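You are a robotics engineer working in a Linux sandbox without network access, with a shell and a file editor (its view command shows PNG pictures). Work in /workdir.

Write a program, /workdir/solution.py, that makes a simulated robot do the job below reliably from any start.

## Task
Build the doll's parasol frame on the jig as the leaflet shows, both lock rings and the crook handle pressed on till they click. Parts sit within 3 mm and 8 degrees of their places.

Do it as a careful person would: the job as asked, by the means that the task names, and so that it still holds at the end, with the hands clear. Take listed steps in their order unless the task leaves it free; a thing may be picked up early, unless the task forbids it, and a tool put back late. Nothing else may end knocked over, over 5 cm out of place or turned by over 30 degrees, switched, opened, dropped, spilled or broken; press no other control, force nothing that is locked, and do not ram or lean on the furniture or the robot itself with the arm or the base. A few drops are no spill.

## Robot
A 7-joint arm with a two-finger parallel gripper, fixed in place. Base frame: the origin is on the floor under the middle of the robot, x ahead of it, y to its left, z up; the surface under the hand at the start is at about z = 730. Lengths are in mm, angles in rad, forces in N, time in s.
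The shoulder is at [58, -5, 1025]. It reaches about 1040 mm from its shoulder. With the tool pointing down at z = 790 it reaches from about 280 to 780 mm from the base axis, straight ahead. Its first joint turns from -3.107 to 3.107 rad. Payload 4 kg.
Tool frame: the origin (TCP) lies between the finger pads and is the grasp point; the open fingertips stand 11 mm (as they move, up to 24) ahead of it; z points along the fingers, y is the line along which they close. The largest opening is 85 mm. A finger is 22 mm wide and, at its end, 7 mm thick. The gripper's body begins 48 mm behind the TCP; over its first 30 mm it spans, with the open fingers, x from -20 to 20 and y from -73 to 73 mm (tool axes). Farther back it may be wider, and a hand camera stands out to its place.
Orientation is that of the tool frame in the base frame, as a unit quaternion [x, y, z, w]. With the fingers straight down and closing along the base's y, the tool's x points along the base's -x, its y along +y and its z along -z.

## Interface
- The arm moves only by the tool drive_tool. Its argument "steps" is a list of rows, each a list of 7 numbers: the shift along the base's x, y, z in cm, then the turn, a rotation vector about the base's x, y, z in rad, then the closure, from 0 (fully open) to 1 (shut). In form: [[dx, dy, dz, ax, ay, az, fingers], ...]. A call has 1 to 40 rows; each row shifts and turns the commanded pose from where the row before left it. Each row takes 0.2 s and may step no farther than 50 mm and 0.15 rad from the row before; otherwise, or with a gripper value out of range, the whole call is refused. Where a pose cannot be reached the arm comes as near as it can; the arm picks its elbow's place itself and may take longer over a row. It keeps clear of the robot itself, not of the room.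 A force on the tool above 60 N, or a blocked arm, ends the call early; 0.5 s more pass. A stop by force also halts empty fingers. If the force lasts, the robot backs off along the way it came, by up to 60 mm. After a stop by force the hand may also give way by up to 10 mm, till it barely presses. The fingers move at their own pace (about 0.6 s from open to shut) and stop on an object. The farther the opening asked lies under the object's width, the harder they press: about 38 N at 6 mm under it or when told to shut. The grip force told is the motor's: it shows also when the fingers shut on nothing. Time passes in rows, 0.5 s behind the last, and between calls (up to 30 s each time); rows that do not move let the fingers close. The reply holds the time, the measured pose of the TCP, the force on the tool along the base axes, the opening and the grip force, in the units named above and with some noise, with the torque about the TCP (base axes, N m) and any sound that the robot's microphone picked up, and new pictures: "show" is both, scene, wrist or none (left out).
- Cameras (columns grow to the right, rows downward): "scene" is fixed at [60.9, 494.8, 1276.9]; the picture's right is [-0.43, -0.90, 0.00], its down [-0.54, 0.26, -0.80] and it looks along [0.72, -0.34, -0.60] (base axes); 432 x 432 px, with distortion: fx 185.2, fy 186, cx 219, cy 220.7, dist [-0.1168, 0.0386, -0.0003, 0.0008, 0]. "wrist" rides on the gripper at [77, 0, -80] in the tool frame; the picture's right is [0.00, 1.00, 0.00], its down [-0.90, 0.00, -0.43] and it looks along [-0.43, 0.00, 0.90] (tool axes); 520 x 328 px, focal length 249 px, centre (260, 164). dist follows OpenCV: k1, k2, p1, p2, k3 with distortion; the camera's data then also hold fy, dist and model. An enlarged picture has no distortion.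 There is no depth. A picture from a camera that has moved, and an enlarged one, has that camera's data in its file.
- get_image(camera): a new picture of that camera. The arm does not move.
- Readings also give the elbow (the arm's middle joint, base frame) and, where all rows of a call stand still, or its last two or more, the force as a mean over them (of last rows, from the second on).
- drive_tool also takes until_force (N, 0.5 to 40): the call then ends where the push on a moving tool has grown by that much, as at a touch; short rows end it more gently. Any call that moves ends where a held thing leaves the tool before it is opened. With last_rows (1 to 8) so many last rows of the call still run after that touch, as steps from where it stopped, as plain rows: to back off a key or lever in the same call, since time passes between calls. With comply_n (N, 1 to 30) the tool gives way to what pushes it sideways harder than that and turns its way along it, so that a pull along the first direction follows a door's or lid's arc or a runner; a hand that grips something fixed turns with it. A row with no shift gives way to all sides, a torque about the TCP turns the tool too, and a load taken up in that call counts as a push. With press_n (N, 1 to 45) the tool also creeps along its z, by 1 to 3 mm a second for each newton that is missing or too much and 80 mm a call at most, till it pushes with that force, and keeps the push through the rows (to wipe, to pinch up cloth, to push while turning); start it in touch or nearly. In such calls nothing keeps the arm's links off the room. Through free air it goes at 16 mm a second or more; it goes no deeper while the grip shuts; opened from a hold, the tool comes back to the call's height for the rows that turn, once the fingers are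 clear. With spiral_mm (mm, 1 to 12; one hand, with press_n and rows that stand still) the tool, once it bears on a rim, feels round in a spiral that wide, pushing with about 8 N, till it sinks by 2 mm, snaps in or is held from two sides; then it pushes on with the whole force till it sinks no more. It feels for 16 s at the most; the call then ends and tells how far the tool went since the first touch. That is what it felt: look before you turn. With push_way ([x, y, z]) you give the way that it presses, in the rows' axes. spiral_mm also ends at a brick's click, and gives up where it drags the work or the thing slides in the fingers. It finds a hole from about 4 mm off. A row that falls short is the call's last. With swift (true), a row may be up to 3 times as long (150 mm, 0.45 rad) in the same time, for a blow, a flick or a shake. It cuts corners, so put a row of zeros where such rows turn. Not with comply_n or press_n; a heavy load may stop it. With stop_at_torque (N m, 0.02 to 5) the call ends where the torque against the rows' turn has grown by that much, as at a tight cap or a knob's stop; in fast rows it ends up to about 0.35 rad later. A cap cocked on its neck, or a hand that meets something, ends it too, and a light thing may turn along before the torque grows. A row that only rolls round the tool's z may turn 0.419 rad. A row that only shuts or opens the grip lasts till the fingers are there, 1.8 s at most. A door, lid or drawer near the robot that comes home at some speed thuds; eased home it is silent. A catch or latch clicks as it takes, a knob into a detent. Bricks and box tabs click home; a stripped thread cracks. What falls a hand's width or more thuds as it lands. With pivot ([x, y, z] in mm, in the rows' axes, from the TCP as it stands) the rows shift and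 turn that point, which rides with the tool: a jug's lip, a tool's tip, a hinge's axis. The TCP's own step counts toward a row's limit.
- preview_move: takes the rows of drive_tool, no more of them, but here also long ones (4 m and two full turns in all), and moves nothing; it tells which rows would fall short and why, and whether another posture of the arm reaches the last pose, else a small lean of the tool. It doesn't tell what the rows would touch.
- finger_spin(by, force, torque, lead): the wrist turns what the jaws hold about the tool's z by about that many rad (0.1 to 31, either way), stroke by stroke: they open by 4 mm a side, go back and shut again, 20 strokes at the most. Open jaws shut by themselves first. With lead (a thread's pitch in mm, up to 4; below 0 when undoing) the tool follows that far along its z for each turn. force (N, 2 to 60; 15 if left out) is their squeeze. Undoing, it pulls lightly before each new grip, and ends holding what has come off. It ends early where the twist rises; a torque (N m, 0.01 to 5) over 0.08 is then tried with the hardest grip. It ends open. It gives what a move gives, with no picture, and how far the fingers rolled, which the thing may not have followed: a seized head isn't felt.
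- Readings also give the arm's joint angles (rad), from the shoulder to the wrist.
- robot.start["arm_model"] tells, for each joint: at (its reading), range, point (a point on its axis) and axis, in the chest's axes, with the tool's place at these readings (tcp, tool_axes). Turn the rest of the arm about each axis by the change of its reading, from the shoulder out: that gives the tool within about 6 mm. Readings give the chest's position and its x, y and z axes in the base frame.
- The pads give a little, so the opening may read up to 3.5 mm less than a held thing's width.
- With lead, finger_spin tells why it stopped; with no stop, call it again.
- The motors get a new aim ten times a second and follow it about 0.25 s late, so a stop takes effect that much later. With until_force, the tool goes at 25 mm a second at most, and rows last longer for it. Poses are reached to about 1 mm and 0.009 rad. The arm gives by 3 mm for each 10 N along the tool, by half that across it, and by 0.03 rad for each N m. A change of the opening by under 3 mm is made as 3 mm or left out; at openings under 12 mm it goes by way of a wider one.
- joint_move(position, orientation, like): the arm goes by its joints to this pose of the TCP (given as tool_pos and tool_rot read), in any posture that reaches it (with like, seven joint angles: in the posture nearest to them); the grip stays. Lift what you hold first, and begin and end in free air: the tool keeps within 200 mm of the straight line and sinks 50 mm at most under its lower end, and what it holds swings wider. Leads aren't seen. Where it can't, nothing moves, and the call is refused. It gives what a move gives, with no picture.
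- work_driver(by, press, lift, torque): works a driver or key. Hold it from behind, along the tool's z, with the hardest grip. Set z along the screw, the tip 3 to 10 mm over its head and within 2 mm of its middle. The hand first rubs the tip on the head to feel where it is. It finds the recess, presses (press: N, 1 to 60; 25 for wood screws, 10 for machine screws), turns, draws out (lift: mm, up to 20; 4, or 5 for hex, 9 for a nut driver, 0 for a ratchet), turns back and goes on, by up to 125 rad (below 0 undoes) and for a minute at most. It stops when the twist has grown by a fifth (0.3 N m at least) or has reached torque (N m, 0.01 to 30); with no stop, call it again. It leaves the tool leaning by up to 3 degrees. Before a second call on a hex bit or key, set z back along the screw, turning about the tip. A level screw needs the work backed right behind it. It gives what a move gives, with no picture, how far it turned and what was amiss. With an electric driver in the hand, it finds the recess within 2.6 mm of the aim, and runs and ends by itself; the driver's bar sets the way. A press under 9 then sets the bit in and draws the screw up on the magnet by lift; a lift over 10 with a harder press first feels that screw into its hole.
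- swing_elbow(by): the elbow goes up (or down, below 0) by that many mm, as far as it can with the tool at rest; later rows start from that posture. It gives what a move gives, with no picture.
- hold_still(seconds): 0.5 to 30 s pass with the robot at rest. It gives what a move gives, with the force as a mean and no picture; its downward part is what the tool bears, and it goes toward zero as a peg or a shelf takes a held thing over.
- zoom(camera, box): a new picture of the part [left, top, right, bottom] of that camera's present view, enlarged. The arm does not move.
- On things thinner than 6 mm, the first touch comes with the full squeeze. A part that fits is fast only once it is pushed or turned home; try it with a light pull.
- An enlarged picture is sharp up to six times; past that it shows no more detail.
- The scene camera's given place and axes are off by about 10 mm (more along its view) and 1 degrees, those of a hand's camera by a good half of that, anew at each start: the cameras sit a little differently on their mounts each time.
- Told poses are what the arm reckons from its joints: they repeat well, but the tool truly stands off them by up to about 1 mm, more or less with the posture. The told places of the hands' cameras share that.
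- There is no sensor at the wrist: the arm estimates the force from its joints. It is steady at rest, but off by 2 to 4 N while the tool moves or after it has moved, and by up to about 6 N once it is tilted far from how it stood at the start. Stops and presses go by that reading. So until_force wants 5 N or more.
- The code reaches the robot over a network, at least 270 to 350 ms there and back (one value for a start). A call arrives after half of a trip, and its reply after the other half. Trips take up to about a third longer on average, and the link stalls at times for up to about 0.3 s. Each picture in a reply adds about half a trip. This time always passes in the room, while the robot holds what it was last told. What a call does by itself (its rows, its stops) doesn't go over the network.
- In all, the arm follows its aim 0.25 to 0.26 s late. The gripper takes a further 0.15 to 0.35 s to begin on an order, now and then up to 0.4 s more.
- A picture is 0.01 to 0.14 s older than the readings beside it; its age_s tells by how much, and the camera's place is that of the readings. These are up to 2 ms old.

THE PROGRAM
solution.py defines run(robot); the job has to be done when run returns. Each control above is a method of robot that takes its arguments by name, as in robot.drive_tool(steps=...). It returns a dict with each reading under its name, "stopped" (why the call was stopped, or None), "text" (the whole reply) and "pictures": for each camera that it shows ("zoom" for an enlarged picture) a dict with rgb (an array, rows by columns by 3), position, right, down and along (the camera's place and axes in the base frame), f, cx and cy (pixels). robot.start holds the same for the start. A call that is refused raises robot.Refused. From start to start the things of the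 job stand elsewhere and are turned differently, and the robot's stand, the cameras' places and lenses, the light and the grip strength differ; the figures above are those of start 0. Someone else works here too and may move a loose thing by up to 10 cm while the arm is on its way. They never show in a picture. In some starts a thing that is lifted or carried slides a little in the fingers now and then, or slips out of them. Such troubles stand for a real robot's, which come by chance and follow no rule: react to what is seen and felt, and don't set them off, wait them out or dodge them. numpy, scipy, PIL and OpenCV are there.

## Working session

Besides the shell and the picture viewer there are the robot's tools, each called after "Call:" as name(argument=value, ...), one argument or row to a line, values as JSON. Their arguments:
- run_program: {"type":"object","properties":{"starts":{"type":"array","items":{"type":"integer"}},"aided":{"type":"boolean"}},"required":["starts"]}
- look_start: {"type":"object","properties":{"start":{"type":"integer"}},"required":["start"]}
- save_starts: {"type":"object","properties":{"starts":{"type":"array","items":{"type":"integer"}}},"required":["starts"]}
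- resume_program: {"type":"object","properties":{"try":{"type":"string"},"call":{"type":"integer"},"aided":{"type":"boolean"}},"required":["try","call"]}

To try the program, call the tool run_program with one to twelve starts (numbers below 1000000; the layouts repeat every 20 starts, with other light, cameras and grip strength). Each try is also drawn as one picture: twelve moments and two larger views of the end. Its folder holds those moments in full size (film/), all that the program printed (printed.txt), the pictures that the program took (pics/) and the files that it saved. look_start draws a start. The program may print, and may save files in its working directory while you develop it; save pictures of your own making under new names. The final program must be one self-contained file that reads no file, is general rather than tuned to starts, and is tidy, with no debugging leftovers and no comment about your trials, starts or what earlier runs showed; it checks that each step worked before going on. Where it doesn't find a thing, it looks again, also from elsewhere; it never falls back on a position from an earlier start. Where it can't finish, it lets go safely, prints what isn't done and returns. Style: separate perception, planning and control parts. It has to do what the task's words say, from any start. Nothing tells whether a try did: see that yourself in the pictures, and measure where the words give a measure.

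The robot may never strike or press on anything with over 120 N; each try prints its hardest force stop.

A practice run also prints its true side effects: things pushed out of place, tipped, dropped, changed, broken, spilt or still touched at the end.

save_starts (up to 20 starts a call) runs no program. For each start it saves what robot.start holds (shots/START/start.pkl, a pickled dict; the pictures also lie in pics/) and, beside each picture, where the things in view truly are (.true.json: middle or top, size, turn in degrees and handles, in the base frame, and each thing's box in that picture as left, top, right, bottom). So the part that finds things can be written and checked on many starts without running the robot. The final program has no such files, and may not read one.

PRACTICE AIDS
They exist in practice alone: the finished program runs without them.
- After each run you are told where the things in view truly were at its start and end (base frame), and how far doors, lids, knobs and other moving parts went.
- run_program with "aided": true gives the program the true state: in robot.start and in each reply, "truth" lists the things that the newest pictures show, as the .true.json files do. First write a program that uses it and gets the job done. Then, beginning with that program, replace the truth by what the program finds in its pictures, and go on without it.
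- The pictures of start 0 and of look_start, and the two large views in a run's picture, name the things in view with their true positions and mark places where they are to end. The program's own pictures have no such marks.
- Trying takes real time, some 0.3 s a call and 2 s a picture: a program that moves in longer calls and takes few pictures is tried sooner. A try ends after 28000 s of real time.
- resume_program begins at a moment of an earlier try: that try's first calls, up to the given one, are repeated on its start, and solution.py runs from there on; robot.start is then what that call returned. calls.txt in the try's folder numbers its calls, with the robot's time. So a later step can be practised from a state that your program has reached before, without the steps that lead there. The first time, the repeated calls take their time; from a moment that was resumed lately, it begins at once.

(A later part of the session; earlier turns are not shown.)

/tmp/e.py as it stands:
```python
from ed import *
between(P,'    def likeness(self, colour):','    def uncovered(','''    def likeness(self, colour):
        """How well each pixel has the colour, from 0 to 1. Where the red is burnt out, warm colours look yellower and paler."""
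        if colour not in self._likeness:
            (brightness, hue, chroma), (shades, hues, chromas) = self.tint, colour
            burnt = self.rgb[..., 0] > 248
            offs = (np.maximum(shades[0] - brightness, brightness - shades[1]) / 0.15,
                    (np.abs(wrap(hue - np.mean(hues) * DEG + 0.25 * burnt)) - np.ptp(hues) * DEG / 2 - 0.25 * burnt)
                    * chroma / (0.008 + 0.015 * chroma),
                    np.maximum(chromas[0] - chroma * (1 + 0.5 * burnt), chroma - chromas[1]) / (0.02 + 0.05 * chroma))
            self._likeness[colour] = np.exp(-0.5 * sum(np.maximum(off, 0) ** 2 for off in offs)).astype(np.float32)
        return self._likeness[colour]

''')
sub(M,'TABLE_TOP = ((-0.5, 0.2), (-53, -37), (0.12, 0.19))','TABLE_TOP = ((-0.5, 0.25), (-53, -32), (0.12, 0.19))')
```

```bash
cd /workdir && cat src/55_scout.py
```

```text
# ======================================================================================
# Control: looking round
# ======================================================================================

KIT = {NOTCH: 1, RUNNER: 1, CUP: 1, RING: 2, SLEEVE: 1, COLLAR: 1, CROOK: 1, RIB: 6, STRETCHER: 6}
WORKSPACE = (np.array([300.0, 200.0]), 850, 5)


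class Scout:
    """Moves the hand's camera about, and keeps what is known of the things."""

    def __init__(self, arm):
        self.arm = arm
        self.fixtures, self.parts = {}, []
        self.chart = None
        self.done = {}

    @property
    def held(self):
        return next((part for part in self.parts if part.in_hand), None)

    @property
    def jig(self):
        return self.fixtures[JIG]

    def things(self, without=None):
        return [body for body in [*self.fixtures.values(), *self.parts] if body is not without and not body.in_hand]

    def carried(self):
        opening = self.arm.opening if self.held else max(self.arm.opening, self.arm.asked_opening)
        return hand_bodies(opening) + [self.held] * (self.held is not None)

    def travel(self, work):
        """Goes round all known things to the first of these tool poses, in a posture fit for them all."""
        arm, obstacles = self.arm, Obstacles(self.things())
        for allowed, rise in ((130, 0), (30, 0), (30, 60)):
            clear = way_out(arm.aim, obstacles, self.carried())
            clear = raised(clear, rise * (clear[2, 3] < TABLE_Z + 300))
            if clear[2, 3] > arm.aim[2, 3] + 1:
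                arm.move(clear, 10)
            arm.centre_elbow(allowed)
            route = RoutePlanner(arm.aim, arm.joints, work, obstacles, self.carried(), self.chart).best()
            if route:
                return arm.follow(route)
        raise Setback("there is no free route")

    def look(self, points, distance, elevation, side=None, avoid=(), margin=6.0):
        """Goes to see the points from a free viewpoint."""
        points = np.atleast_2d(points)
        middle = (points.min(0) + points.max(0)) / 2
        pose = plan_view(middle, distance, elevation, Obstacles(self.things()), self.arm.joints, self.carried(), side, avoid)
        if pose is None:
            raise Setback("there is no free viewpoint")
        self.travel([pose])
        return self.arm.picture(points, margin)

    def look_round(self, points, distance, elevations, margin, shunned=()):
        """Views of the points from different sides, and if possible not from the shunned ones."""
        views, middle = [], np.atleast_2d(points).mean(0)
        for elevation in elevations:
            taken = [bearing(view.eye - middle) for view in views]
            views.append(self.look(points, distance, elevation * DEG, avoid=[*taken, *shunned], margin=margin))
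        return views

    def overview(self, attempt):
        """Charts the table from a fan of high viewpoints; each attempt has other ones."""
        if not self.held:
            self.arm.ask_opening(MAX_OPENING)
        wider, radius = 12 * (attempt % 4), (540, 470, 600)[attempt % 3]
        sides = np.arange(-42 - wider, 110 + wider, 25) * DEG
        if self.chart is not None and JIG in self.fixtures:
            table = self.chart.places[self.chart.table > 0]
            sides = [side for side in sides if norm(table - 600 * heading(side)[:2]).min() < 60]
        if bearing(self.arm.aim[:3, 3]) > np.mean(sides):
            sides = sides[::-1]
        views = []
        for side in sides:
            self.travel([shift(*(radius * heading(side) + (TABLE_Z + 420) * UP)) @ tool_axes(side + np.pi / 2, -25 * DEG)])
            views.append(self.arm.picture())
        self.arm.lens.balance(views)
        self.chart = Chart(views, *WORKSPACE)

    def survey(self):
        """Finds the fixtures and all parts."""
        for attempt in range(4):
            self.overview(attempt)
            found = {fixture: self.chart.find_fixture(fixture) for fixture in FIXTURES}
            found = {fixture: Body(fixture.shape, pose) for fixture, (score, pose) in found.items() if score > FIXTURE_SCORE}
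            if len(found) == len(FIXTURES) or (attempt and {JIG, BOARD, RACK} <= set(found)):
                break
        else:
            raise Impasse("the jig, the board or the rack is nowhere to be seen")
        self.fixtures, self.parts = found, []
        views = self.calibrate()
        for fixture in (BOARD, RACK):
            views.append(self.measure(fixture))
            self.parts += [Part(kind.shape, found[fixture].pose @ place, kind=kind) for kind, place in fixture.holds]
        if LEAFLET in found:
            found[LEAFLET].slack = (12, 20, 0, 0, 0, 0.04)
            fit(self.chart.views, [found[LEAFLET]], reach=10)
        self.jig.pose = self.jig.pose @ turn_z(SIXTH * round(wrap(yaw_of(found[BOARD].pose) - yaw_of(self.jig.pose)) / SIXTH))
        self.chart = Chart(self.chart.views + views, *WORKSPACE)
        self.search(self.chart, 2)
        self.find_missing()

    def calibrate(self):
        """Finds the jig's exact pose, and how the camera truly sits on the hand."""
        self.jig.slack, lens_slack = (6, 6, 0, 0, 0, 0.04), [6, 6, 10, 0.012, 0.012, 0.012]
        fit(self.chart.views, [self.jig], reach=7, lens_slack=lens_slack, wobble=0.4)
        centre = apply(self.jig.pose, [0, 0, 110])
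        views = [self.look(centre, distance, elevation * DEG, bearing(centre) + turned, margin=200)
                 for turned, distance, elevation in ((-2, 200, 52), (-0.9, 290, 62), (0.4, 190, 72), (1.9, 200, 48))]
        fit(views, [self.jig], reach=10, lens_slack=lens_slack, wobble=0.4)
        if self.jig.score < FIXTURE_SCORE:
            raise Setback("the jig doesn't look as it should")
        return views

    def measure(self, fixture):
        """Finds the exact pose of the board or the rack, and which way round it stands with its load of parts."""
        body = self.fixtures[fixture]
        slab = Body(Shape().prism(fixture.patch, 0, fixture.level), body.pose, (6, 6, 0, 0, 0, 0.04))
        fit(self.chart.views, [slab], self.things(body), 6)
        loaded = Body(Shape().add(fixture.shape, np.eye(4)), slab.pose, (2, 2, 0, 0, 0, 0.01))
        for kind, place in fixture.holds:
            loaded.shape.add(kind.shape, place)
        view = self.look(apply(slab.pose, fixture.patch), 330, 80 * DEG, margin=50)
        best_fit([view], loaded, [slab.pose, slab.pose @ turn_z(np.pi)], self.things(body), 4)
        body.pose = loaded.pose
        return view

    def track_jig(self):
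        """Looks at the jig and follows it, with all that is on it, if it has been pushed. Returns views lined up with it."""
        views = self.look_round(apply(self.jig.pose, [0, 0, 50]), 250, (68, 68), 150)
        others = [*self.things(self.jig), *filter(None, [self.held])]
        seen = Body(JIG.shape, self.jig.pose, (5, 5, 0, 0, 0, 0.04))
        fit(views, [seen], others, 8, wobble=0.3)
        if seen.score < FIXTURE_SCORE:
            pose = Chart(views, self.jig.pose[:3, 3], 330, 4).find_fixture(JIG)[1]
            seen.pose = pose @ turn_z(SIXTH * round(wrap(yaw_of(self.jig.pose) - yaw_of(pose)) / SIXTH))
            fit(views, [seen], others, 8, wobble=0.3)
        if seen.score < FIXTURE_SCORE:
            raise Setback("the jig isn't to be seen")
        if np.max(np.divide(gap(seen.pose, self.jig.pose), (1.1, 0.008))) > 1:
            motion = seen.pose @ inverse(self.jig.pose)
            for body in (self.jig, *self.done.values()):
                body.pose = motion @ body.pose
        fit(views, [Body(JIG.shape, self.jig.pose)], others, 3, wobble=0.7)
        return views

    def missing(self):
        return [kind for kind, count in KIT.items() for _ in range(count - sum(part.kind is kind for part in self.parts))]

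    def forget(self, part):
        self.parts.remove(part)
        self.done = {step: other for step, other in self.done.items() if other is not part}

    def find_missing(self, near=None):
        """Finds the parts whose places aren't known: first round a given place, then all over the table."""
        if near is not None and self.missing():
            near = np.r_[near[:2], TABLE_Z + 30]
            views = self.look_round(near, 270, (70, 66, 66), 300)
            self.review(views)
            self.search(Chart(views, near, 260, 3), 2, near)
        for attempt in range(3):
            if self.missing():
                self.overview(attempt + 1)
                self.search(self.chart, 2 + attempt, near)

    def search(self, chart, tries, near=None):
        """Looks closely at the places where the chart shows the colours of missing parts."""
        for kind in self.missing():
            known = self.parts + [body for fixture, body in self.fixtures.items() if fixture is LEAFLET]
            masks = [view.uncovered(known) * self.chart.table_in(view) for view in chart.views]
            spots = chart.spots(kind, masks)
            if near is not None:
                spots.sort(key=lambda spot: -spot[0] / (1 + (norm(spot[1][:2] - near[:2]) / 300) ** 2))
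            for _, place in spots[:tries]:
                if self.identify(kind, find_bar(kind, chart.views, masks, place) if isinstance(kind, Rod) else place[None]):
                    break

    def look_closely(self, kind, points, margin, count, earlier=()):
        """Close views of a part at these points (its middle, or a rod's two ends), from other sides than the earlier ones."""
        shunned = [bearing(view.eye - points.mean(0)) for view in earlier]
        if isinstance(kind, Rod):
            shunned += [bearing(points[0] - points[1]), bearing(points[1] - points[0])]
            return self.look_round(points, 150 + 0.6 * kind.radius, (60, 60)[:count], margin, shunned)
        return self.look_round(points, 150 + 1.5 * kind.radius, (70, 60)[-count:], 1.3 * kind.radius + margin, shunned)

    def identify(self, kind, points):
        """Looks closely at these points; if such a part lies there, it is added to the known ones."""
        try:
            views = self.look_closely(kind, points, 22, 2)
            part = locate(kind, views, points.mean(0), self.things())
            if part:
                views += self.look_closely(kind, apply(part.pose, kind.marks), 16, 1, views)
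                part = polish(part, views, self.things())
        except Setback:
            return False
        if part is None or any(other.kind is kind and apart(kind, part.pose, other.pose) < 3 for other in self.parts):
            return False
        self.parts.append(replace(part, stray=True))
        return True

    def unsecured(self):
        """The parts that a knock may shift: the loose ones, and the rods that no lock ring holds yet."""
        rings = sum(step.kind is RING for step in self.done)
        return [part for part in self.parts if part not in self.done.values() or part.kind in (RIB, STRETCHER)[rings:]]

    def shows(self, views, part, pose):
        """Whether the views show the part in this pose. Also gives the pose in which it fits them best."""
        kind = part.kind
        seen = Part(part.shape, pose, slack_for(kind, (1, 1, 1.5, 0.02, 0.6 / kind.radius, 1.2 / kind.radius)), kind=kind)
        return judge(seen, views, self.things(part), 2) > kind.agreement and apart(kind, seen.pose, pose) < 3.5, seen.pose

    def review(self, views):
        """Looks closely at the unsecured parts that these views don't show where they are thought to be."""
        for part in self.unsecured():
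            points = apply(part.pose, part.kind.paint[0][1])
            good = [view for view in views if view.scale_at(part.middle) > 0.7
                    and np.mean(view.frames(view.project(points)) & ~view.hidden(points, self.things(part))) > 0.6]
            if good and not self.shows(good, part, part.pose)[0]:
                self.recheck(part)

    def recheck(self, part):
        """Takes a part for loose if close views show it off its known pose, and for missing if they don't show it."""
        seen = polish(part, self.look_closely(part.kind, apply(part.pose, part.kind.marks), 16, 2), self.things(part))
        if seen is None or apart(part.kind, seen.pose, part.pose) > 3.5:
            self.forget(part)
            self.parts += [replace(seen, stray=True)] if seen else []
```

```bash
cd /workdir && cat src/60_job.py
```

```text
# ======================================================================================
# Control: taking and placing parts
# ======================================================================================

LOCAL_SLACK = (0.5, 0.5, 0.3, 0, 0, 0)
TOUCH = 8.0
ARM_STIFFNESS = 1.8
REST_HEIGHT = 25.0


class Handler(Scout):
    """Takes parts, measures how they sit in the hand, and sets them down."""

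    def __init__(self, arm):
        super().__init__(arm)
        self.grip = None
        self.last_seen = None

    def lose(self, part, reason):
        """Forgets where the part is."""
        self.last_seen = apply(self.arm.pose @ part.pose if part.in_hand else part.pose, part.kind.middle)
        self.forget(part)
        return Setback(f"the {part.kind.name} {reason}")

    def check_hold(self):
        if self.held and self.arm.opening < max(self.grip.width - 4, 0.5 * self.grip.width):
            raise self.lose(self.held, "slipped out of the fingers")

    def take(self, part, way):
        """Grips the part and gets it out from where it lies."""
        arm, grip = self.arm, way.grip
        arm.ask_opening(grip.opening)
        self.travel(way.path)
        part.pose = way.pose
        if not follow_up(part, arm.picture(apply(part.pose, part.shape.corners), 8), self.things()):
            raise self.lose(part, "isn't where it was")
        if apart(part.kind, part.pose, way.pose) > 4.5:
            raise Setback(f"the {part.kind.name} has shifted")
        hover, tool = approach(raised(part.pose @ grip.pose, -grip.sink))
        arm.move(hover, 10)
        if arm.drive(along([hover, tool], 5)[1:] + [tool], until_force=TOUCH) and gap(arm.pose, tool)[0] > 2 + 2 * grip.sink:
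            self.withdraw()
            raise self.lose(part, "or something near it was in the fingers' way")
        arm.set_opening(0)
        grip = min(filter(None, (grip, grip.settled)), key=lambda option: abs(option.width - arm.opening))
        if abs(arm.opening - grip.width + 0.3) > 1.1 + 0.04 * grip.width:
            arm.set_opening(way.grip.opening)
            self.withdraw()
            raise self.lose(part, "doesn't sit in the fingers as it should")
        part.pose, part.in_hand, self.grip = inverse(grip.pose), True, grip
        for pose in shifted(arm.aim, way.exit)[1:]:
            arm.move(pose, 10)

    def push(self, part):
        """Pushes a part that can't be gripped to where there is more room, and sees how it lies there."""
        arm, way = self.arm, plan_push(part, self.things(part), self.arm.joints)
        if way is None:
            raise self.lose(part, "lies where it can't be gripped")
        arm.ask_opening(0)
        self.travel(way.path)
        arm.drive(along(way.path, 4)[1:], until_force=TOUCH)
        self.withdraw()
        part.pose = way.pose
        self.find_again(part, "isn't where it was pushed to")

    def find_again(self, part, reason):
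        setback = self.lose(part, reason)
        if not self.identify(part.kind, apply(part.pose, part.kind.marks)):
            raise setback

    def sight(self, marks=()):
        """Measures how the part sits in the hand. Returns the jig as the same picture shows it."""
        part = self.held
        view = self.arm.picture(np.vstack([apply(self.arm.aim @ part.pose, part.shape.corners), *marks]), 4)
        follow_in_hand(part, view, self.things(), self.grip.width)
        jig = Body(JIG.shape, self.jig.pose, LOCAL_SLACK)
        fit([view], [part, jig], self.things(self.jig), 1.2 * view.scale_at(view.tool[:3, 3]))
        return jig

    def way_down(self, poses, height):
        """How to lower the held part, as it now sits in the hand, into one of the poses."""
        grip = Grip(inverse(self.held.pose), self.grip.width, 0, self.grip.play)
        return way_to_leave(poses, height, grip, Obstacles(self.things()), self.arm.joints)

    def lower(self, tool, tight=(), past=2.0):
        """Goes straight down past a tool pose until it feels a touch. Returns how high above the pose it ended."""
        heights = [self.arm.aim[2, 3] - tool[2, 3]]
        self.arm.move(raised(tool, heights[0]), 10)
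        self.check_hold()
        while heights[-1] > -past:
            slow = any(-2 < heights[-1] - level < 6 for level in (*tight, 0))
            heights.append(max(heights[-1] - (1.3 if slow else 5), -past))
        self.arm.drive([raised(tool, height) for height in heights[1:]], until_force=TOUCH)
        self.check_hold()
        return self.arm.pose[2, 3] - tool[2, 3]

    def release(self, tool, pose):
        """Opens the fingers at this tool pose, where the part has the given pose, and draws them off."""
        part = self.held
        self.arm.drive(along([self.arm.aim, tool], 5)[1:] + [tool])
        self.arm.set_opening(self.grip.opening)
        part.pose, part.in_hand = pose, False

    def withdraw(self):
        self.arm.move(approach(self.arm.aim)[0], 15)

    def resting_places(self, part):
        return resting_places(part.kind, self.chart, self.fixtures, self.things(part))

    def set_down(self, preferred=()):
        """Sets the held part down where it can be taken anew, and sees how it has come to lie."""
        part = self.held
        for poses, _ in itertools.chain(preferred, self.resting_places(part)):
            way = self.way_down(poses, REST_HEIGHT)
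            if way:
                break
        else:
            self.let_go()
            raise Setback(f"the {part.kind.name} had no good place to rest")
        self.travel(way.path)
        self.sight()
        tool = way.pose @ inverse(part.pose)
        self.release(raised(tool, max(self.lower(tool), 0)), way.pose)
        self.withdraw()
        if min(tilt_of(way.pose @ twin) for twin in part.kind.twins) > 5 * DEG:
            self.find_again(part, "isn't where it was set down")

    def let_go(self):
        """Lays whatever the fingers hold on the bare table."""
        arm = self.arm
        spots = free_spots(self.chart, self.things(), self.jig.pose[:3, 3], 60)
        tools = [level_pose(spot + 28 * UP, 0) @ tool_axes(side) for spot in spots for side in np.arange(4) * np.pi / 2]
        tool = min(tools, key=lambda tool: easiest_posture(tool, arm.joints)[0])
        self.travel([raised(tool, 90), tool])
        arm.drive(along([arm.aim, tool], 4)[1:], until_force=TOUCH)
        arm.set_opening(arm.opening + 15)
        self.last_seen = arm.pose[:3, 3]
        if self.held:
            self.forget(self.held)
        self.withdraw()


# ======================================================================================
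# The job
# ======================================================================================

ATTEMPTS = 8
DITHER = ((0, 0), (0, 0), (-1, 0), (1, 0), (0, 1), (0, -1))


@dataclass(eq=False)
class Step:
    """A part's place on the jig: how high above it the part is lined up, at which heights its way down
    gets tight, whether it must be pressed home till it clicks, and along how many ribs it may point."""
    kind: Kind
    place: np.ndarray
    height: float
    tight: tuple = ()
    clicks: bool = False
    directions: int = 1

    @property
    def leeway(self):
        """How far above its place the part may stop and yet get there, by a press or by its own weight."""
        return 4.5 if self.clicks or isinstance(self.kind, Rod) else 2.5


def on_stick(kind, z, tight, gap_above=7.0, **manner):
    return Step(kind, shift(z=z), STICK_TOP + gap_above - z, tuple(level - z for level in tight), **manner)


def spokes(kind, z, slope):
    return [Step(kind, turn_z(k * SIXTH) @ shift(PIN_RADIUS, 0, z) @ turn_y(slope), 22.0, (7,)) for k in range(6)]


LEAFLET_STEPS = [
    on_stick(NOTCH, 34, (200, 170)),
    *spokes(RIB, 44.5, 0.3 * DEG),
    on_stick(RING, 48.5, (58,), clicks=True),
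    on_stick(SLEEVE, 58, (200, 170)),
    on_stick(RUNNER, 80, (200, 170)),
    *spokes(STRETCHER, 90.5, 28 * DEG),
    on_stick(RING, 94.5, (124,), clicks=True),
    on_stick(CUP, 160, (190,)),
    on_stick(COLLAR, 173, (200,), gap_above=14),
    on_stick(CROOK, 184, (200,), gap_above=20, clicks=True, directions=6),
]


class Builder(Handler):
    """Works through the leaflet's steps."""

    @property
    def left(self):
        return [step for step in LEAFLET_STEPS if step not in self.done]

    def loose(self, kind):
        """The parts of a kind that are still to be placed; first those that have strayed, as they may be in the way."""
        parts = [part for part in self.parts if part.kind is kind and part not in self.done.values()]
        return sorted(parts, key=lambda part: (not part.stray, norm(part.middle[:2] - SHOULDER[:2])))

    def goals(self, step):
        """The poses in which a part fills the step's place, that of the leaflet first. A rod's pin follows its hub's slot."""
        goal = self.jig.pose @ step.place
        if isinstance(step.kind, Rod):
            hub = next(part for part in self.done.values() if part.kind is (NOTCH if step.kind is RIB else RUNNER))
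            aside = PIN_RADIUS * wrap(yaw_of(hub.pose) - yaw_of(goal), SIXTH)
            goal = goal @ shift(y=aside) @ turn_z(-aside / (118 if step.kind is RIB else 84))
        return [goal @ turn_z(k * SIXTH) @ twin for k in range(step.directions) for twin in step.kind.twins]

    def fetch(self, step):
        """Takes a part for the step with a grip that lets it be put in its place, by way of other grips if need be."""
        for _ in range(5):
            parts = self.loose(step.kind)
            if not parts:
                raise Setback(f"no {step.kind.name} is to be seen")
            for part, play in itertools.product(parts, (12, 6)):
                pickup = Pickup(part, self.things(part), self.arm.joints, play)
                way = pickup.way_to(self.goals(step), step.height, lambda grip: grip.settled is None)
                if way:
                    return self.take(part, way)
                if self.shift_for_new_grip(pickup):
                    break
            else:
                self.push(parts[0])
        raise Setback(f"no good grip on the {step.kind.name} was found")

    def shift_for_new_grip(self, pickup):
        for poses, suits in self.resting_places(pickup.part):
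            way = pickup.way_to(poses, REST_HEIGHT, suits)
            if way:
                self.take(pickup.part, way)
                self.set_down([(poses, suits)])
                return True
        return False

    def put(self, step):
        """Lines the held part up over its place and seats it there."""
        part, tracked = self.held, False
        marks = circle(140, 40, 6) if isinstance(step.kind, Rod) else circle(6, STICK_TOP - 12, 4)
        for dither in DITHER:
            goals = self.goals(step)
            way = self.way_down(goals[:len(part.kind.twins)], step.height) or self.way_down(goals, step.height)
            if way is None:
                break
            self.travel(way.path)
            jig = self.sight([apply(self.jig.pose, marks)])
            offset = jig.pose @ inverse(self.jig.pose)
            tool = offset @ way.pose @ shift(*dither) @ inverse(part.pose)
            off, askew = gap(tool, way.path[1])
            if tracked or (jig.score > FIXTURE_SCORE and gap(jig.pose, self.jig.pose)[0] < 1.7):
                if off > 4 or askew > 3 * DEG:
                    continue
                if self.seat(step, tool, way.pose):
                    return self.check_place(step, offset)
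                self.arm.move(raised(tool, step.height), 10)
            if not tracked:
                self.track_jig()
                tracked = True
        self.set_down()
        raise Setback(f"the {part.kind.name} wouldn't go into its place")

    def seat(self, step, tool, pose):
        """Lowers the held part into its place, presses it home if it has to click, and lets it go there."""
        part = self.held
        self.arm.sounds.clear()
        above = self.lower(tool, step.tight)
        if above > step.leeway or (step.clicks and not self.press(tool)):
            return False
        self.release(tool if step.clicks else raised(tool, max(above - 0.5, 0)), pose)
        self.done[step] = part
        self.withdraw()
        return True

    def press(self, tool):
        """Pushes down, harder each time, until there is a click or the part sits as low as it would after one."""
        arm = self.arm
        for force in (27, 34, 40):
            if not arm.clicked:
                arm.drive([raised(tool, -depth) for depth in np.arange(1, force / ARM_STIFFNESS + 3, 1.5)], until_force=force)
                arm.drive(along([arm.aim, tool], 5)[1:] + [tool])
        if not arm.clicked:
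            self.check_hold()
        return arm.clicked or (arm.pose[2, 3] < tool[2, 3] + 0.8 and arm.reply["force"][2] < 3)

    def check_place(self, step, offset):
        part = self.done[step]
        there, pose = self.shows([self.arm.picture(apply(part.pose, part.shape.corners))], part, offset @ part.pose)
        if not there and not step.clicks:
            raise self.lose(part, "didn't stay in its place")
        if part.kind.turns > 1:
            part.pose = part.pose @ turn_z(wrap(yaw_of(pose) - yaw_of(part.pose)))

    def finish_in_place(self, step):
        """Sees whether parts have got to their places already, and presses a lock ring home that lies over its own."""
        if not step.clicks:
            for other, part in itertools.product(self.left, self.loose(step.kind)):
                if other.kind is step.kind and apart(part.kind, part.pose, self.goals(other)[0]) < 3:
                    self.done[other] = part
        elif step.kind is RING:
            goals = self.goals(step)
            for part in [part for part in self.loose(RING) if apart(RING, part.pose, goals[0]) < 12]:
                way = Pickup(part, self.things(part), self.arm.joints).way_to([part.pose @ twin for twin in RING.twins], 0)
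                if way:
                    self.take(part, replace(way, exit=()))
                    pose = min(goals, key=lambda goal: gap(goal, way.pose)[1])
                    self.seat(step, pose @ way.grip.pose, pose)

    def inspect(self):
        """Makes sure that the rods which a lock ring is about to hold are all in their places."""
        step = self.left[0]
        self.review(self.track_jig())
        if self.left[0] is not step:
            self.last_seen = self.jig.pose[:3, 3]
            raise Setback(f"a {self.left[0].kind.name} is out of its place")

    def advance(self):
        """Does the first step that isn't done."""
        step = self.left[0]
        if not self.held and step.kind is RING:
            self.inspect()
        if not self.held:
            self.finish_in_place(step)
        if step not in self.done:
            if not self.held:
                self.fetch(step)
            self.put(step)

    def recover(self):
        """Gets clear after a setback, and finds what has gone missing."""
        arm = self.arm
        with contextlib.suppress(Setback):
            self.check_hold()
        if arm.aim[2, 3] < TABLE_Z + 300:
            arm.move(raised(arm.aim, 30), 10)
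        if self.parts and not self.held:
            if arm.asked_opening == 0 and arm.opening > 1.5:
                self.let_go()
            if self.last_seen is not None and norm((self.last_seen - self.jig.pose[:3, 3])[:2]) < 220:
                self.track_jig()
            self.find_missing(self.last_seen)

    def persist(self, action):
        """Does something; after a setback, recovers and tries it again."""
        for attempt in range(ATTEMPTS):
            try:
                if attempt:
                    self.recover()
                return action()
            except Setback as setback:
                reason = setback
                print(f"Setback: {reason}")
        raise Impasse(reason)

    def build(self):
        self.persist(self.survey)
        for _ in range(2 * len(LEAFLET_STEPS)):
            if self.left:
                self.persist(self.advance)

    def stand_clear(self):
        """Empties the hand and takes it away from all things."""
        with contextlib.suppress(Setback):
            self.check_hold()
        with contextlib.suppress(Setback):
            if self.held:
                self.let_go()
        with contextlib.suppress(Setback):
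            self.arm.move(raised(self.arm.aim, 60))


def run(robot):
    builder = Builder(Arm(robot))
    try:
        builder.build()
    except Exception as reason:
        print(f"Stopped: {reason}")
    builder.stand_clear()
    print("Not done: " + ", ".join(step.kind.name for step in builder.left) if builder.left else "The frame is built.")
```

```bash
cd /workdir && cat dev/fake.py dev/case.py dev/batch.sh dev/hooks.py dev/drops.py dev/resume.py build.sh
```

```text
# offline harness: real planning and control code, kinematic arm, true perception, simulated drops
from devlib import *
import devlib, phys
DL=devlib.__dict__
class V:
    def __init__(s,tool): s.tool=tool; s.eye=apply(tool,NOMINAL_MOUNT[:3,3])
    def scale_at(s,p): return 1
class FakeArm(Arm):
    def __init__(s,pose,joints,opening):
        s.pose=s.aim=pose; s.joints=joints; s.opening=s.asked_opening=opening; s.sounds=[]; s.reply={'force':[0,0,0]}; s.width=None; s.rows=0; s.slip=None
    def drive(s,path,**o):
        B=s.B
        for k,p in enumerate(path):
            if B.held and s.slip is not None and p[2,3]>s.z0+34:
                s.slip-=1
                if s.slip<=0 and not o: return B.drop(s.aim,p)
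            s.joints=track(s.joints[None],[p])[0][0]; s.pose=s.aim=p; s.rows+=1
        if o.get('until_force',0)>20: s.sounds.append('snap')
        if not B.held and s.width is None: s.opening=s.asked_opening
    def follow(s,route):
        st=s.drive(route.first)
        if route.swap and not st: s.joints=route.swap[1]; s.pose=s.aim=route.swap[0]; st=s.drive(route.last); s.B.note('swap')
        if st: raise Setback(st)
    def centre_elbow(s,allowed):
        if elbow_offset(*forward(s.joints[None])[::2])[0]>allowed:
            o=postures(s.aim)
            if len(o):
                o=o[np.argsort(np.abs(o-s.joints).max(1)+elbow_offset(*forward(o)[::2])/60)[:1]]; s.joints=track(o,[s.aim])[0][0]
    def set_opening(s,o):
        s.ask_opening(o); s.opening=s.width-0.3 if o==0 and s.width else o; s.width=None
    def picture(s,points=None,margin=0): return V(s.aim)
def _fit(views,bodies,*a,**k):
    for b in bodies: b.score=1
DL.update(fit=_fit,follow_up=lambda *a:True,follow_in_hand=lambda *a:None)
def jig_rel(B,p):
    m=p.middle; out=[]
    for f,b in B.fixtures.items():
        l=apply(inverse(b.pose),m)
        if f is JIG and norm(l[:2])<175: out.append('jig r%.0f'%norm(l[:2]))
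        if f in (BOARD,RACK) and np.all(np.abs(l[:2])<np.abs(f.patch[:,:2]).max(0)+15): out.append(f.name)
    return '%s h%.0f up%s'%(' '.join(out) or 'table',m[2]-TABLE_Z,str(p.pose[2,:3].round(1)+0).replace('  ',' '))
class Sim(Builder):
    verbose=False
    def note(s,t):
        s.trace.append(t)
        if s.verbose: print('   ',t,flush=True)
    def on_table(s,pts):
        c=np.clip(np.round((pts[:,:2]-s.chart.places[0,0])/s.chart.cell).astype(int),0,len(s.chart.places)-1); return s.top[c[:,1],c[:,0]]>0
    def settle(s,part,pose,v=(0,0,0),w=(0,0,0)):
        p=phys.fall(part.shape,pose,s.things(part),v,w,s.on_table); q=Part(part.shape,p,kind=part.kind,stray=True); s.truth=q; return q
    def drop(s,a,b):
        part=s.held; s.arm.slip=None; s.arm.opening=0; r=s.rng
        q=s.settle(part,a@part.pose,(b[:3,3]-a[:3,3])/0.2+r.normal(size=3)*15,r.normal(size=3)*1.5)
        s.note('DROP h%.0f -> %s'%(apply(a@part.pose,part.kind.middle)[2]-TABLE_Z,jig_rel(s,q))); s.drops+=1
        if q.middle[2]<TABLE_Z-20: raise Impasse('FLOOR')
        s.snap=s.state(q,part); return 'slip'
    def state(s,q,old):
        done={id(p):LEAFLET_STEPS.index(k) for k,p in s.done.items()}
        return dict(run=s.run,pose=s.arm.aim,joints=s.arm.joints,state=[(f.name,b.pose,False,None) for f,b in s.fixtures.items()]+[(b.kind.name.replace(' ',''),b.pose,b is q,done.get(id(b))) for b in [*s.parts,q] if b is not old])
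    def take(s,part,way):
        g=way.grip.settled or way.grip; s.arm.width=g.width; s.note('take c%.1f+%.1f%s%s'%(way.grip.cost,way.cost,' askew'*bool(way.grip.settled),' exit'*(len(way.exit)>1))); s.takes+=1
        s.arm.z0=way.path[1][2,3]; s.arm.slip=None
        if not s.drops and s.rng.random()<s.p: s.arm.slip=1 if s.rng.random()<0.3 else int(s.rng.integers(2,28))
        try: super().take(part,way)
        finally: s.arm.width=None
    def release(s,tool,pose):
        part=s.held; s.arm.slip=None; super().release(tool,pose)
        if sys._getframe(1).f_code.co_name!='seat':
            q=s.settle(part,pose,w=s.rng.normal(size=3)*1.0); s.note('set %s -> %s'%(str(pose[2,:3].round(1)+0),jig_rel(s,q)))
            if min(tilt_of(pose@t) for t in part.kind.twins)<=5*DEG: part.pose=q.pose
    def find_again(s,part,reason):
        if sys._getframe(1).f_code.co_name!='set_down':
            q=s.settle(part,raised(part.pose,1)); s.note('%s -> %s'%(sys._getframe(1).f_code.co_name,jig_rel(s,q)))
        super().find_again(part,reason)
    def lose(s,part,reason):
        if s.truth is None and not part.in_hand: s.truth=part
        return super().lose(part,reason)
    def let_go(s):
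        part=s.held; super().let_go()
        if part: s.note('let_go -> '+jig_rel(s,s.settle(part,raised(s.arm.aim,-30)@part.pose)))
    def identify(s,kind,points):
        try: vs=s.look_closely(kind,points,22,2); s.look_closely(kind,points,16,1,vs)
        except Setback as e: s.note('identify: %s'%e); return False
        s.parts.append(s.truth); s.truth=None; return True
    def search(s,*a):
        if s.truth is not None: s.identify(s.truth.kind,apply(s.truth.pose,s.truth.kind.marks))
    def overview(s,*a): s.note('overview')
    def review(s,v): pass
    def check_place(s,*a): s.truth=None
DL['Chart']=lambda *a:None
_Chart=Chart
_cache={}
def make(run,d=None,seed=0,p=0.5):
    if run not in _cache:
        n=next(k for k in range(12,60) if len(raw_pic(run,k)['state'])>=23 and raw_pic(run,k)['asked']<80); v,W=load_pic(run,n); L=v.lens
        m=next(k for k in range(1,30) if raw_pic(run,k)['state'] )
        _cache[run]=v,_Chart([load_pic(run,k,L)[0] for k in range(1,m+6)],*WORKSPACE)
    v,chart=_cache[run]
    if d is None:
        o=postures(v.tool); d=dict(pose=v.tool,joints=track(o[[strain(o,*forward(o)).argmin()]],[v.tool])[0][0],state=v.raw['state'])
    B=Sim(FakeArm(d['pose'],d['joints'],0)); B.arm.B=B; B.chart=chart; B.top=cv2.dilate(chart.table,np.ones((3,3))); B.run=run; B.rng=np.random.default_rng(seed); B.p=p; B.truth=None; B.trace=[]; B.drops=B.takes=0
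    FX={f.name:f for f in FIXTURES}
    for a,pose,h,pl in d['state']:
        if a in FX: B.fixtures[FX[a]]=Body(FX[a].shape,pose)
        else:
            B.parts.append(Part(KI[a].shape,pose,kind=KI[a],stray=h))
            if pl is not None: B.done[LEAFLET_STEPS[pl]]=B.parts[-1]
    return B
def one(B):
    """runs one step; returns the failure or None"""
    B.trace=[]; B.takes=0; B.arm.rows=0; step=B.left[0]; DL['print']=lambda t:B.note(t.replace('Setback: ','!')) if 'slip' not in t else None
    try:
        for _ in range(3):
            if step not in B.done: B.persist(B.advance)
    except Impasse as e: return str(e)
def teleport(B,step):
    B.parts=[p for p in B.parts if not (p.in_hand or (p.stray and p not in B.done.values()))]; B.truth=None; B.arm.opening=B.arm.asked_opening=0
    if step.kind not in B.missing(): B.parts.remove(B.loose(step.kind)[0])
    B.parts.append(Part(step.kind.shape,B.goals(step)[0],kind=step.kind)); B.done[step]=B.parts[-1]
    F=make(B.run); B.arm.aim=B.arm.pose=F.arm.aim; B.arm.joints=F.arm.joints
RUNS=['022_start%d'%k for k in (0,1,2,6,7,10,15,17)]+['023_start3']
if __name__=='__main__':
    tag=sys.argv[1]; os.makedirs('/workdir/dev/cases',exist_ok=True)
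    for seed in map(int,sys.argv[2:]):
        B=make(RUNS[seed%len(RUNS)],None,seed,float(os.environ.get('P',1)))
        while B.left:
            step=B.left[0]; k=LEAFLET_STEPS.index(step); B.drops=0; t=time.process_time(); bad=one(B); name='%s_%d_%d'%(tag,seed,k)
            if B.drops and bad!='FLOOR': pickle.dump(B.snap,open('/workdir/dev/cases/%s.pkl'%name,'wb'))
            print('%s %s %s takes%d rows%d cpu%.0f | %s'%('FAIL' if bad else 'ok' if B.drops else 'plain',name,step.kind.name,B.takes,B.arm.rows,time.process_time()-t,' ; '.join(B.trace[:14])+(' => '+bad if bad else '')),flush=True)
            if bad: print('     joints',B.arm.joints,B.arm.aim[:3,3],B.arm.aim[:3,2]); teleport(B,step)
# replays a saved drop case: case.py name [draw]
from fake import *
def load(name,seed=0):
    d=pickle.load(open('/workdir/dev/cases/%s.pkl'%name,'rb')); B=make(d['run'],d,seed,0); B.drops=1; return B
if __name__=='__main__':
    for name in sys.argv[1:]:
        B=load(name); p=next(p for p in B.parts if p.stray); t=time.process_time()
        phys.draw(B.things(),p.middle,marks=[p],size=max(70,p.kind.radius*1.5)); where=jig_rel(B,p)
        bad=one(B); print('FAIL' if bad else 'ok',name,p.kind.name,where,'cpu%.0f |'%(time.process_time()-t),' ; '.join(B.trace[:14]),bad or '')
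        if bad: print('   joints',B.arm.joints,B.arm.aim[:3,3])
#!/bin/bash
# batch.sh tag from to : runs the offline harness on two cores
cd /workdir/dev; export OMP_NUM_THREADS=1 OPENBLAS_NUM_THREADS=1
python3 fake.py $1 $(seq $2 2 $3) > /tmp/$1_0.txt 2>&1 & python3 fake.py $1 $(seq $(($2+1)) 2 $3) > /tmp/$1_1.txt 2>&1; wait
cat /tmp/$1_0.txt /tmp/$1_1.txt > /tmp/$1.txt; cut -d' ' -f1 /tmp/$1.txt | sort | uniq -c


# ---------------- dev hooks ----------------
import pickle, time, re, sys
np.set_printoptions(precision=2, suppress=True, linewidth=200)
_log = open('log.txt', 'a', buffering=1)
def dlog(*a): _log.write(' '.join(map(str, a)) + '\n')
def D6(a, b): return twist_between(a, b) * [1, 1, 1, 57.3, 57.3, 57.3]
class Spy:
    def __init__(s, robot): s._r = robot; s.n = 0; s.t = 0; s.truth = None
    def __getattr__(s, name):
        f = getattr(s._r, name)
        if name in ('start', 'Refused'): return f
        def g(**kw):
            r = f(**kw); s.n += 1
            s.truth = r.get('truth')
            if 'tool_pos' in r:
                known = ('time', 'tool_pos', 'tool_rot', 'force', 'moment', 'width', 'gripper_force', 'joint angles', 'elbow', 'chest', 'stopped in')
                extra = [l for l in r['text'].split('\n') if l and not l.startswith(known) and not l.startswith(('truth', 'joints allow', 'mean force'))]
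                st = kw.get('steps'); s.t = r['time']
                top = ' up%.0f' % (10 * np.cumsum(np.array(st)[:, 2]).max()) if st else ''
                dlog('  #%d %.1fs %s%s%s %s pos %s F %s w %.1f %s %s' % (s.n, r['time'], name, len(st) if st else '', top, {k: v for k, v in kw.items() if k not in ('steps', 'position', 'orientation', 'like')} or '', np.array(r['tool_pos']), np.array(r['force']), r['width'], (r['stopped'] or '').split(';')[0], ' | '.join(extra)[:200]))
            return r
        return g
_fit = fit; _nfit = [0]
def _name(b):
    if getattr(b, 'kind', None): return b.kind.name.replace(' ', '')
    return {id(f.shape): f.name.replace(' ', '') for f in [*FIXTURES, *KIT]}.get(id(b.shape), 'body')
def _draw(v, bodies, others):
    im = (255 * (v.rgb[..., ::-1] / 255.) ** 0.75).astype(np.uint8).copy()
    for b in bodies:
        pts, px, n = v.edge_samples(b, [*bodies, *others], 4)
        if not len(pts): continue
        w, s = v.steps(px, n, 3); ok = (s * np.exp(-0.5 * w ** 2)).max(1) > 0.3
        for p, o in zip(np.round(px).astype(int), ok): im[p[1], p[0]] = (0, 255, 0) if o else (255, 0, 255)
    return im
def _save(views, bodies, others, caller):
    for k, v in enumerate(views):
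        cv2.imwrite('f%03d%s_%s_%s.jpg' % (_nfit[0], 'abcdefghijklmnop'[k] if len(views) > 1 else '', caller, _name(bodies[0])), _draw(v, bodies, [o for o in others if o not in bodies]), [1, 92])
def fit(views, bodies, others=(), *a, **kw):
    caller = sys._getframe(1).f_code.co_name
    before = [b.pose for b in bodies]; out = _fit(views, bodies, others, *a, **kw)
    if caller in ('best_fit', 'judge', 'follow_in_hand'): return out
    _nfit[0] += 1
    dlog('fit%d %s' % (_nfit[0], caller), *['%s %.2f d %s' % (_name(b), b.score, D6(p, b.pose)) for b, p in zip(bodies, before)])
    if caller == 'sight': dlog('    in hand off grip', D6(inverse(BUILDER[0].grip.pose), bodies[0].pose))
    if kw.get('lens_slack') is not None: dlog('  lens', D6(np.eye(4), views[0].lens.pose), 'told', D6(NOMINAL_MOUNT, views[0].lens.told))
    _save(views, bodies, others, caller)
    return out
_judge = judge; _trials = []
def judge(part, views, others, reach):
    caller = sys._getframe(1).f_code.co_name; before = part.pose
    w = _judge(part, views, others, reach)
    if caller in ('best_trial', 'follow_up'): _trials.append((w, part)); return w
    if caller == 'shows': caller = sys._getframe(2).f_code.co_name
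    _nfit[0] += 1
    dlog('fit%d %s %s worth %.2f edge %.2f d %s' % (_nfit[0], caller, _name(part), w, part.score, D6(before, part.pose)))
    if caller != 'review' or w < 0.7: _save(views, [part], others, caller)
    return w
_locate = locate
def locate(kind, views, place, others):
    _trials.clear(); t = time.process_time(); p = _locate(kind, views, place, others); _nfit[0] += 1
    _trials.sort(key=lambda t: -t[0]); b = p or _trials[0][1]
    dlog('fit%d locate %s %s mid %s up %s cpu %.1f |' % (_nfit[0], kind.name, 'FOUND' if p else 'none', b.middle, b.pose[2, :3], time.process_time() - t), *['%.2f/%.2f/%.0f%s' % (w, t.score, apart(kind, t.pose, b.pose), '*' * (t is p)) for w, t in _trials[:6]])
    _save(views, [b], others, 'locate')
    return p
_follow_up = follow_up
def follow_up(part, view, others):
    _trials.clear(); before = part.pose; ok = _follow_up(part, view, others); _nfit[0] += 1
    dlog('fit%d take %s %s d %s |' % (_nfit[0], _name(part), ok, D6(before, part.pose)), *['%.2f' % w for w, t in _trials])
    _save([view], [part], others, 'take')
    return ok
_polish = polish
def polish(part, views, others):
    _trials.clear(); t = time.process_time(); p = _polish(part, views, others); _nfit[0] += 1
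    _trials.sort(key=lambda t: -t[0]); b = p or _trials[0][1]
    dlog('fit%d polish %s %s mid %s up %s moved %.0f cpu %.1f |' % (_nfit[0], part.kind.name, 'FOUND' if p else 'none', b.middle, b.pose[2, :3], apart(b.kind, b.pose, part.pose), time.process_time() - t), *['%.2f/%.2f' % (w, t.score) for w, t in _trials[:1]], 'rival', *['%.2f/%.0f' % (w, apart(b.kind, t.pose, b.pose)) for w, t in _trials if apart(b.kind, t.pose, b.pose) > 3][:2])
    _save(views, [b], others, 'polish')
    return p
_best_fit = best_fit
def best_fit(views, body, poses, others, reach):
    caller = sys._getframe(1).f_code.co_name
    T = _best_fit(views, body, poses, others, reach)
    dlog('  best %s %s %.2f d %s |' % (caller, _name(body), body.score, D6(poses[len(poses) // 2 if len(poses) > 9 else 0], body.pose)), *['%.2f' % t.score for t in T[:6]])
    return T
_picture = Arm.picture; _npic = [0]
def _pic(self, *a, **kw):
    aim = self.aim; v = _picture(self, *a, **kw); _npic[0] += 1
    dlog('  pic%d #%d zoom %.1f view-aim %s q %s' % (_npic[0], self.robot.n, v.focal / 249.1, v.tool[:3, 3] - aim[:3, 3], self.joints))
    B = BUILDER[0]; done = {id(p): LEAFLET_STEPS.index(s) for s, p in B.done.items()}
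    state = [(_name(b), b.pose, b.in_hand, done.get(id(b))) for b in [*B.fixtures.values(), *B.parts]]
    cam = v.tool @ v.mount; L = self.lens
    pickle.dump(dict(png=cv2.imencode('.png', v.rgb)[1], f=v.focal, cx=v.centre[0], cy=v.centre[1], position=cam[:3, 3], right=cam[:3, 0], down=cam[:3, 1], along=cam[:3, 2], width=self.opening, lens=(L.pose, np.median(L.told_places, 0), L.table_tone), state=state, call=self.robot.n, truth=self.robot.truth, grip=B.grip and (B.grip.pose, B.grip.width, B.grip.play), asked=self.asked_opening), open('v%03d.pkl' % _npic[0], 'wb'))
    return v
Arm.picture = _pic
BUILDER = [None]
_init = Builder.__init__
def _binit(self, arm):
    BUILDER[0] = self; arm.robot = Spy(arm.robot); _init(self, arm)
Builder.__init__ = _binit
def _wrap(cls, name, describe):
    f = getattr(cls, name)
    def g(self, *a, **kw):
        t = time.process_time(); d = describe(self, *a, **kw)
        if d is not None: dlog('>> %s %s' % (name, d))
        try: r = f(self, *a, **kw)
        except Exception as e:
            if not hasattr(e, 'told'): e.told = dlog('!! %s: %s' % (name, e if isinstance(e, (Setback, Impasse)) else __import__('traceback').format_exc()))
            raise
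        if name in ('lower', 'press'): dlog('<< %s ended %.1f %s' % (name, r, self.arm.sounds))
        if name == 'advance': dlog('<< advance cpu %.1f' % (time.process_time() - t))
        return r
    setattr(cls, name, g)
def _grip(g): return 'w %.1f at %s z %s cost %.1f%s' % (g.width, g.pose[:3, 3].round(), g.pose[:3, 2], g.cost, ' askew' * bool(g.settled))
_wrap(Builder, 'advance', lambda s: '========== %d %s' % (LEAFLET_STEPS.index(s.left[0]), s.left[0].kind.name))
_wrap(Builder, 'take', lambda s, p, w, **k: '%s at %s up %s %s waycost %.1f%s' % (p.kind.name, p.middle.round(), p.pose[2, :3], _grip(w.grip), w.cost, ' EXIT %s' % w.exit[1].round() if len(w.exit) > 1 else ''))
for _n in ('set_down', 'recover', 'overview', 'inspect', 'let_go', 'track_jig', 'recheck', 'push'): _wrap(Builder, _n, lambda s, *a, **k: '')
for _n in ('lower', 'press', 'put'): _wrap(Builder, _n, lambda s, *a, **k: None)
_wrap(Builder, 'release', lambda s, t, p: 'at %s up %s tool z %s' % (p[:3, 3].round(), p[2, :3], t[:3, 2]))
_wrap(Builder, 'identify', lambda s, k, p: '%s %s' % (k.name, p.round().tolist()))
_wrap(Builder, 'forget', lambda s, p: '%s %s' % (p.kind.name, p.middle.round()))
_print = print
def print(*a): dlog('PRINT', *a); _print(*[str(x).replace('Setback: ', '').replace('the arm stopped on its way: ', '')[:60] for x in a])


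# ---------------- dev: deliberate drops ----------------
DROP_P = {"rib": 0.25, "stretcher": 0.3}; DROP_OTHER = 0.5; DROP_SEED = 1
_rng = [None]; _fresh = [False]
_take0 = Builder.take
def _take(self, part, way):
    _take0(self, part, way); _fresh[0] = True
Builder.take = _take
_follow0 = Arm.follow
def _follow(self, route):
    B = BUILDER[0]
    if _rng[0] is None: _rng[0] = np.random.default_rng([DROP_SEED, int(abs(B.arm.pose[0, 3]) * 1000)])
    fresh, _fresh[0] = _fresh[0], False
    if B.held and fresh and len(route.first) > 6 and not getattr(B.held.kind, 'dropped_last', 0) and _rng[0].random() < DROP_P.get(B.held.kind.name, DROP_OTHER):
        k = int(_rng[0].integers(1, len(route.first) - 1)); B.held.kind.dropped_last = 2
        dlog('DROP %s row %d of %d at %s' % (B.held.kind.name, k, len(route.first), route.first[k][:3, 3].round())); _print('DROP', B.held.kind.name)
        rows, last = [], self.aim
        for i, pose in enumerate(route.first[:k + 3][:40]):
            rows.append([*map(float, (pose[:3, 3] - last[:3, 3]) / 10), *map(float, rotation_vector(pose[:3, :3] @ last[:3, :3].T)), 1.0 if i < k - 1 else float(1 - min(B.grip.width + 14, 85) / 85)]); last = pose
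        self._note(self.robot.drive_tool(steps=rows + [[0] * 6 + [rows[-1][6]]] * (len(rows) < 39))); self.aim = last
        self.set_opening(0)
        raise Setback('dropped')
    if B.held and fresh: B.held.kind.dropped_last = max(getattr(B.held.kind, 'dropped_last', 0) - 1, 0)
    return _follow0(self, route)
Arm.follow = _follow


# ---------------- dev resume ----------------
import glob
_SH={f.name:f for f in FIXTURES}
_KI={k.name.replace(' ',''):k for k in KIT}
def _load(run,n):
    d=pickle.load(open('/workdir/runs/%s/v%03d.pkl'%(run,n),'rb')); d['rgb']=cv2.imdecode(d['png'],1); return d
def restore(robot,run,n,charts=11):
    d=_load(run,n)
    if 'wrist' not in robot.start.get('pictures',{}):
        robot.start.setdefault('pictures',{}).update(robot.get_image(camera='wrist')['pictures'])
    if 'tool_pos' not in robot.start or 'joint angles' not in robot.start:
        robot.start.update({k:v for k,v in robot.hold_still(seconds=0.5).items() if k!='pictures'})
    B=Builder(Arm(robot)); L=B.arm.lens; L.pose,L.told_places,L.table_tone=d['lens'][0],[d['lens'][1]]*15,d['lens'][2]
    B.arm.asked_opening=d['asked']
    if d['grip']: B.grip=Grip(d['grip'][0],d['grip'][1],0,d['grip'][2])
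    for a,p,h,pl in d['state']:
        if a in _SH: B.fixtures[_SH[a]]=Body(_SH[a].shape,p)
        else:
            B.parts.append(Part(_KI[a].shape,p,in_hand=h,kind=_KI[a]))
            if pl is not None: B.done[LEAFLET_STEPS[pl]]=B.parts[-1]
    B.chart=Chart([View(_load(run,k),L,85) for k in range(1,charts+1)],*WORKSPACE)
    B.survey=lambda:None
    return B
#!/bin/bash
# build.sh [extra dev files]  -> solution.py
cd /workdir; cat src/*.py "$@" > solution.py; python3 -c "import ast;ast.parse(open('solution.py').read())" && wc -l solution.py
```

```bash
cd /workdir && cat dev/ed.sh dev/ed.py dev/show.py; grep -h FAIL /tmp/b.txt /tmp/b_0.txt /tmp/b_1.txt | sort -u | cut -c1-520
```

```text
#!/bin/bash
# ed.sh < script : runs an edit script with the helpers
cd /workdir/dev && (echo "from ed import *"; cat) > /tmp/e.py && PYTHONPATH=/workdir/dev python3 /tmp/e.py
def sub(f,a,b):
    f='/workdir/'+f; s=open(f).read(); assert s.count(a)==1,(f,s.count(a),a); open(f,'w').write(s.replace(a,b))
def between(f,a,b,new):
    f='/workdir/'+f; s=open(f).read(); i=s.index(a); j=s.index(b,i) if b else len(s); open(f,'w').write(s[:i]+new+s[j:])
G,M,P,F,O,H,A,S,J=['src/'+n for n in ('00_geometry.py','10_models.py','20_fitting.py','30_finding.py','40_motion.py','45_handling.py','50_arm.py','55_scout.py','60_job.py')]
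D='dev/hooks.py'
from case import *
ims=[]
for name in sys.argv[1:]:
    B=load(name); p=next(p for p in B.parts if p.stray); print(name,p.kind.name,jig_rel(B,p),'reach %.0f'%norm(p.middle[:2]-SHOULDER[:2]))
    a=bearing(-p.middle)/DEG; im=phys.draw(B.things(),p.middle,marks=[p],size=max(70,p.kind.radius*1.5),views=((a,89),(a+30,30)),write=False); cv2.putText(im,name,(5,15),0,0.5,(255,0,0)); ims.append(im)
ims+=[np.full_like(ims[0],255)]*(len(ims)%2)
cv2.imwrite('/workdir/dev/s.png',np.vstack([np.hstack(ims[k:k+2]) for k in range(0,len(ims),2)]))
FAIL b_1_14 stretcher takes0 rows1297 cpu109 | !the stretcher lies where it can't be gripped ; !the stretcher lies where it can't be gripped ; !the stretcher lies where it can't be gripped ; !the stretcher lies where it can't be gripped ; !the stretcher lies where it can't be gripped ; !the stretcher lies where it can't be gripped ; !the stretcher lies where it can't be gripped ; !the stretcher lies where it can't be gripped => the stretcher lies where it can't be gripped
FAIL b_1_15 stretcher takes0 rows808 cpu13 | !no stretcher is to be seen ; overview ; overview ; overview ; !no stretcher is to be seen ; overview ; overview ; overview ; !no stretcher is to be seen ; overview ; overview ; overview ; !no stretcher is to be seen ; overview => no stretcher is to be seen
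FAIL b_1_18 collar takes1 rows51 cpu2 | take c0.8+0.5 ; DROP h220 -> table h-80 up[-0.8 -0.3 0.5] => FLOOR
FAIL b_3_19 crook handle takes1 rows938 cpu66 | take c-0.3+0.9 ; DROP h184 -> jig r151 h14 up[-0.5 -0.9 0. ] ; !the crook handle lies where it can't be gripped ; !the crook handle lies where it can't be gripped ; !the crook handle lies where it can't be gripped ; !the crook handle lies where it can't be gripped ; !the crook handle lies where it can't be gripped ; !the crook handle lies where it can't be gripped ; !the crook handle lies where it can't be gripped => the crook handle lies where it can't be gripped
FAIL b_4_19 crook handle takes36 rows5307 cpu112 | take c0.0+1.3 ; DROP h71 -> board h21 up[ 0.6 -0.7 -0.3] ; take c4.3+1.6 ; set [ 0.8 -0.6  0. ] -> table h6 up[ 0. -1. 0.] ; take c4.0+0.3 ; set [ 0. -1.  0.] -> table h6 up[ 0. -1. 0.] ; take c4.0+0.3 ; set [ 0. -1.  0.] -> table h6 up[ 0. -1. 0.] ; take c4.0+0.3 ; set [ 0. -1.  0.] -> table h6 up[ 0. -1. 0.] ; take c4.0+0.3 ; set [ 0. -1.  0.] -> table h6 up[ 0. -1. 0.] ; !no good grip on the crook handle was found ; take c4.0+0.3 => no good grip on the crook han
FAIL b_4_5 rib takes36 rows5754 cpu150 | take c0.0+1.4 ; DROP h69 -> rack h16 up[ 0.  0.5 -0.9] ; take c5.0+0.5 askew ; set [ 0.   0.7 -0.7] -> table h5 up[0. 1. 0.1] ; take c3.4+0.9 ; set [0. 1. 0.] -> table h5 up[0. 1. 0.1] ; take c3.4+0.8 ; set [0. 1. 0.] -> table h5 up[0. 1. 0.1] ; take c3.4+0.8 ; set [0. 1. 0.] -> table h5 up[0. 1. 0.1] ; take c3.4+0.8 ; set [0. 1. 0.] -> table h5 up[0. 1. 0.1] ; !no good grip on the rib was found ; take c3.4+0.8 => no good grip on the rib was found
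FAIL b_4_6 rib takes2 rows599 cpu57 | take c1.2+1.5 ; DROP h226 -> rack h20 up[-0.1 0. -1. ] ; take c2.7+0.7 ; set [ 0.  -0.7 -0.7] -> table h5 up[ 0. -1.  0.1] ; !the rib lies where it can't be gripped ; swap ; !the rib lies where it can't be gripped ; !the rib lies where it can't be gripped ; !the rib lies where it can't be gripped ; !the rib lies where it can't be gripped ; !the rib lies where it can't be gripped ; swap ; !the rib lies where it can't be gripped => the rib lies where it can't be gripped
FAIL b_5_8 sleeve takes1 rows866 cpu49 | take c1.3+0.2 ; DROP h218 -> jig r171 h9 up[-0.2 1.  0. ] ; !the sleeve lies where it can't be gripped ; !the sleeve lies where it can't be gripped ; !the sleeve lies where it can't be gripped ; !the sleeve lies where it can't be gripped ; !the sleeve lies where it can't be gripped ; !the sleeve lies where it can't be gripped ; !the sleeve lies where it can't be gripped => the sleeve lies where it can't be gripped
FAIL b_5_9 runner takes1 rows1119 cpu87 | take c0.9+0.3 ; DROP h229 -> board h23 up[-0.7 -0.7 -0.2] ; !the runner lies where it can't be gripped ; !the runner lies where it can't be gripped ; !the runner lies where it can't be gripped ; !the runner lies where it can't be gripped ; !the runner lies where it can't be gripped ; !the runner lies where it can't be gripped ; !the runner lies where it can't be gripped => the runner lies where it can't be grippedgrep: /tmp/b.txt: No such file or directory
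```

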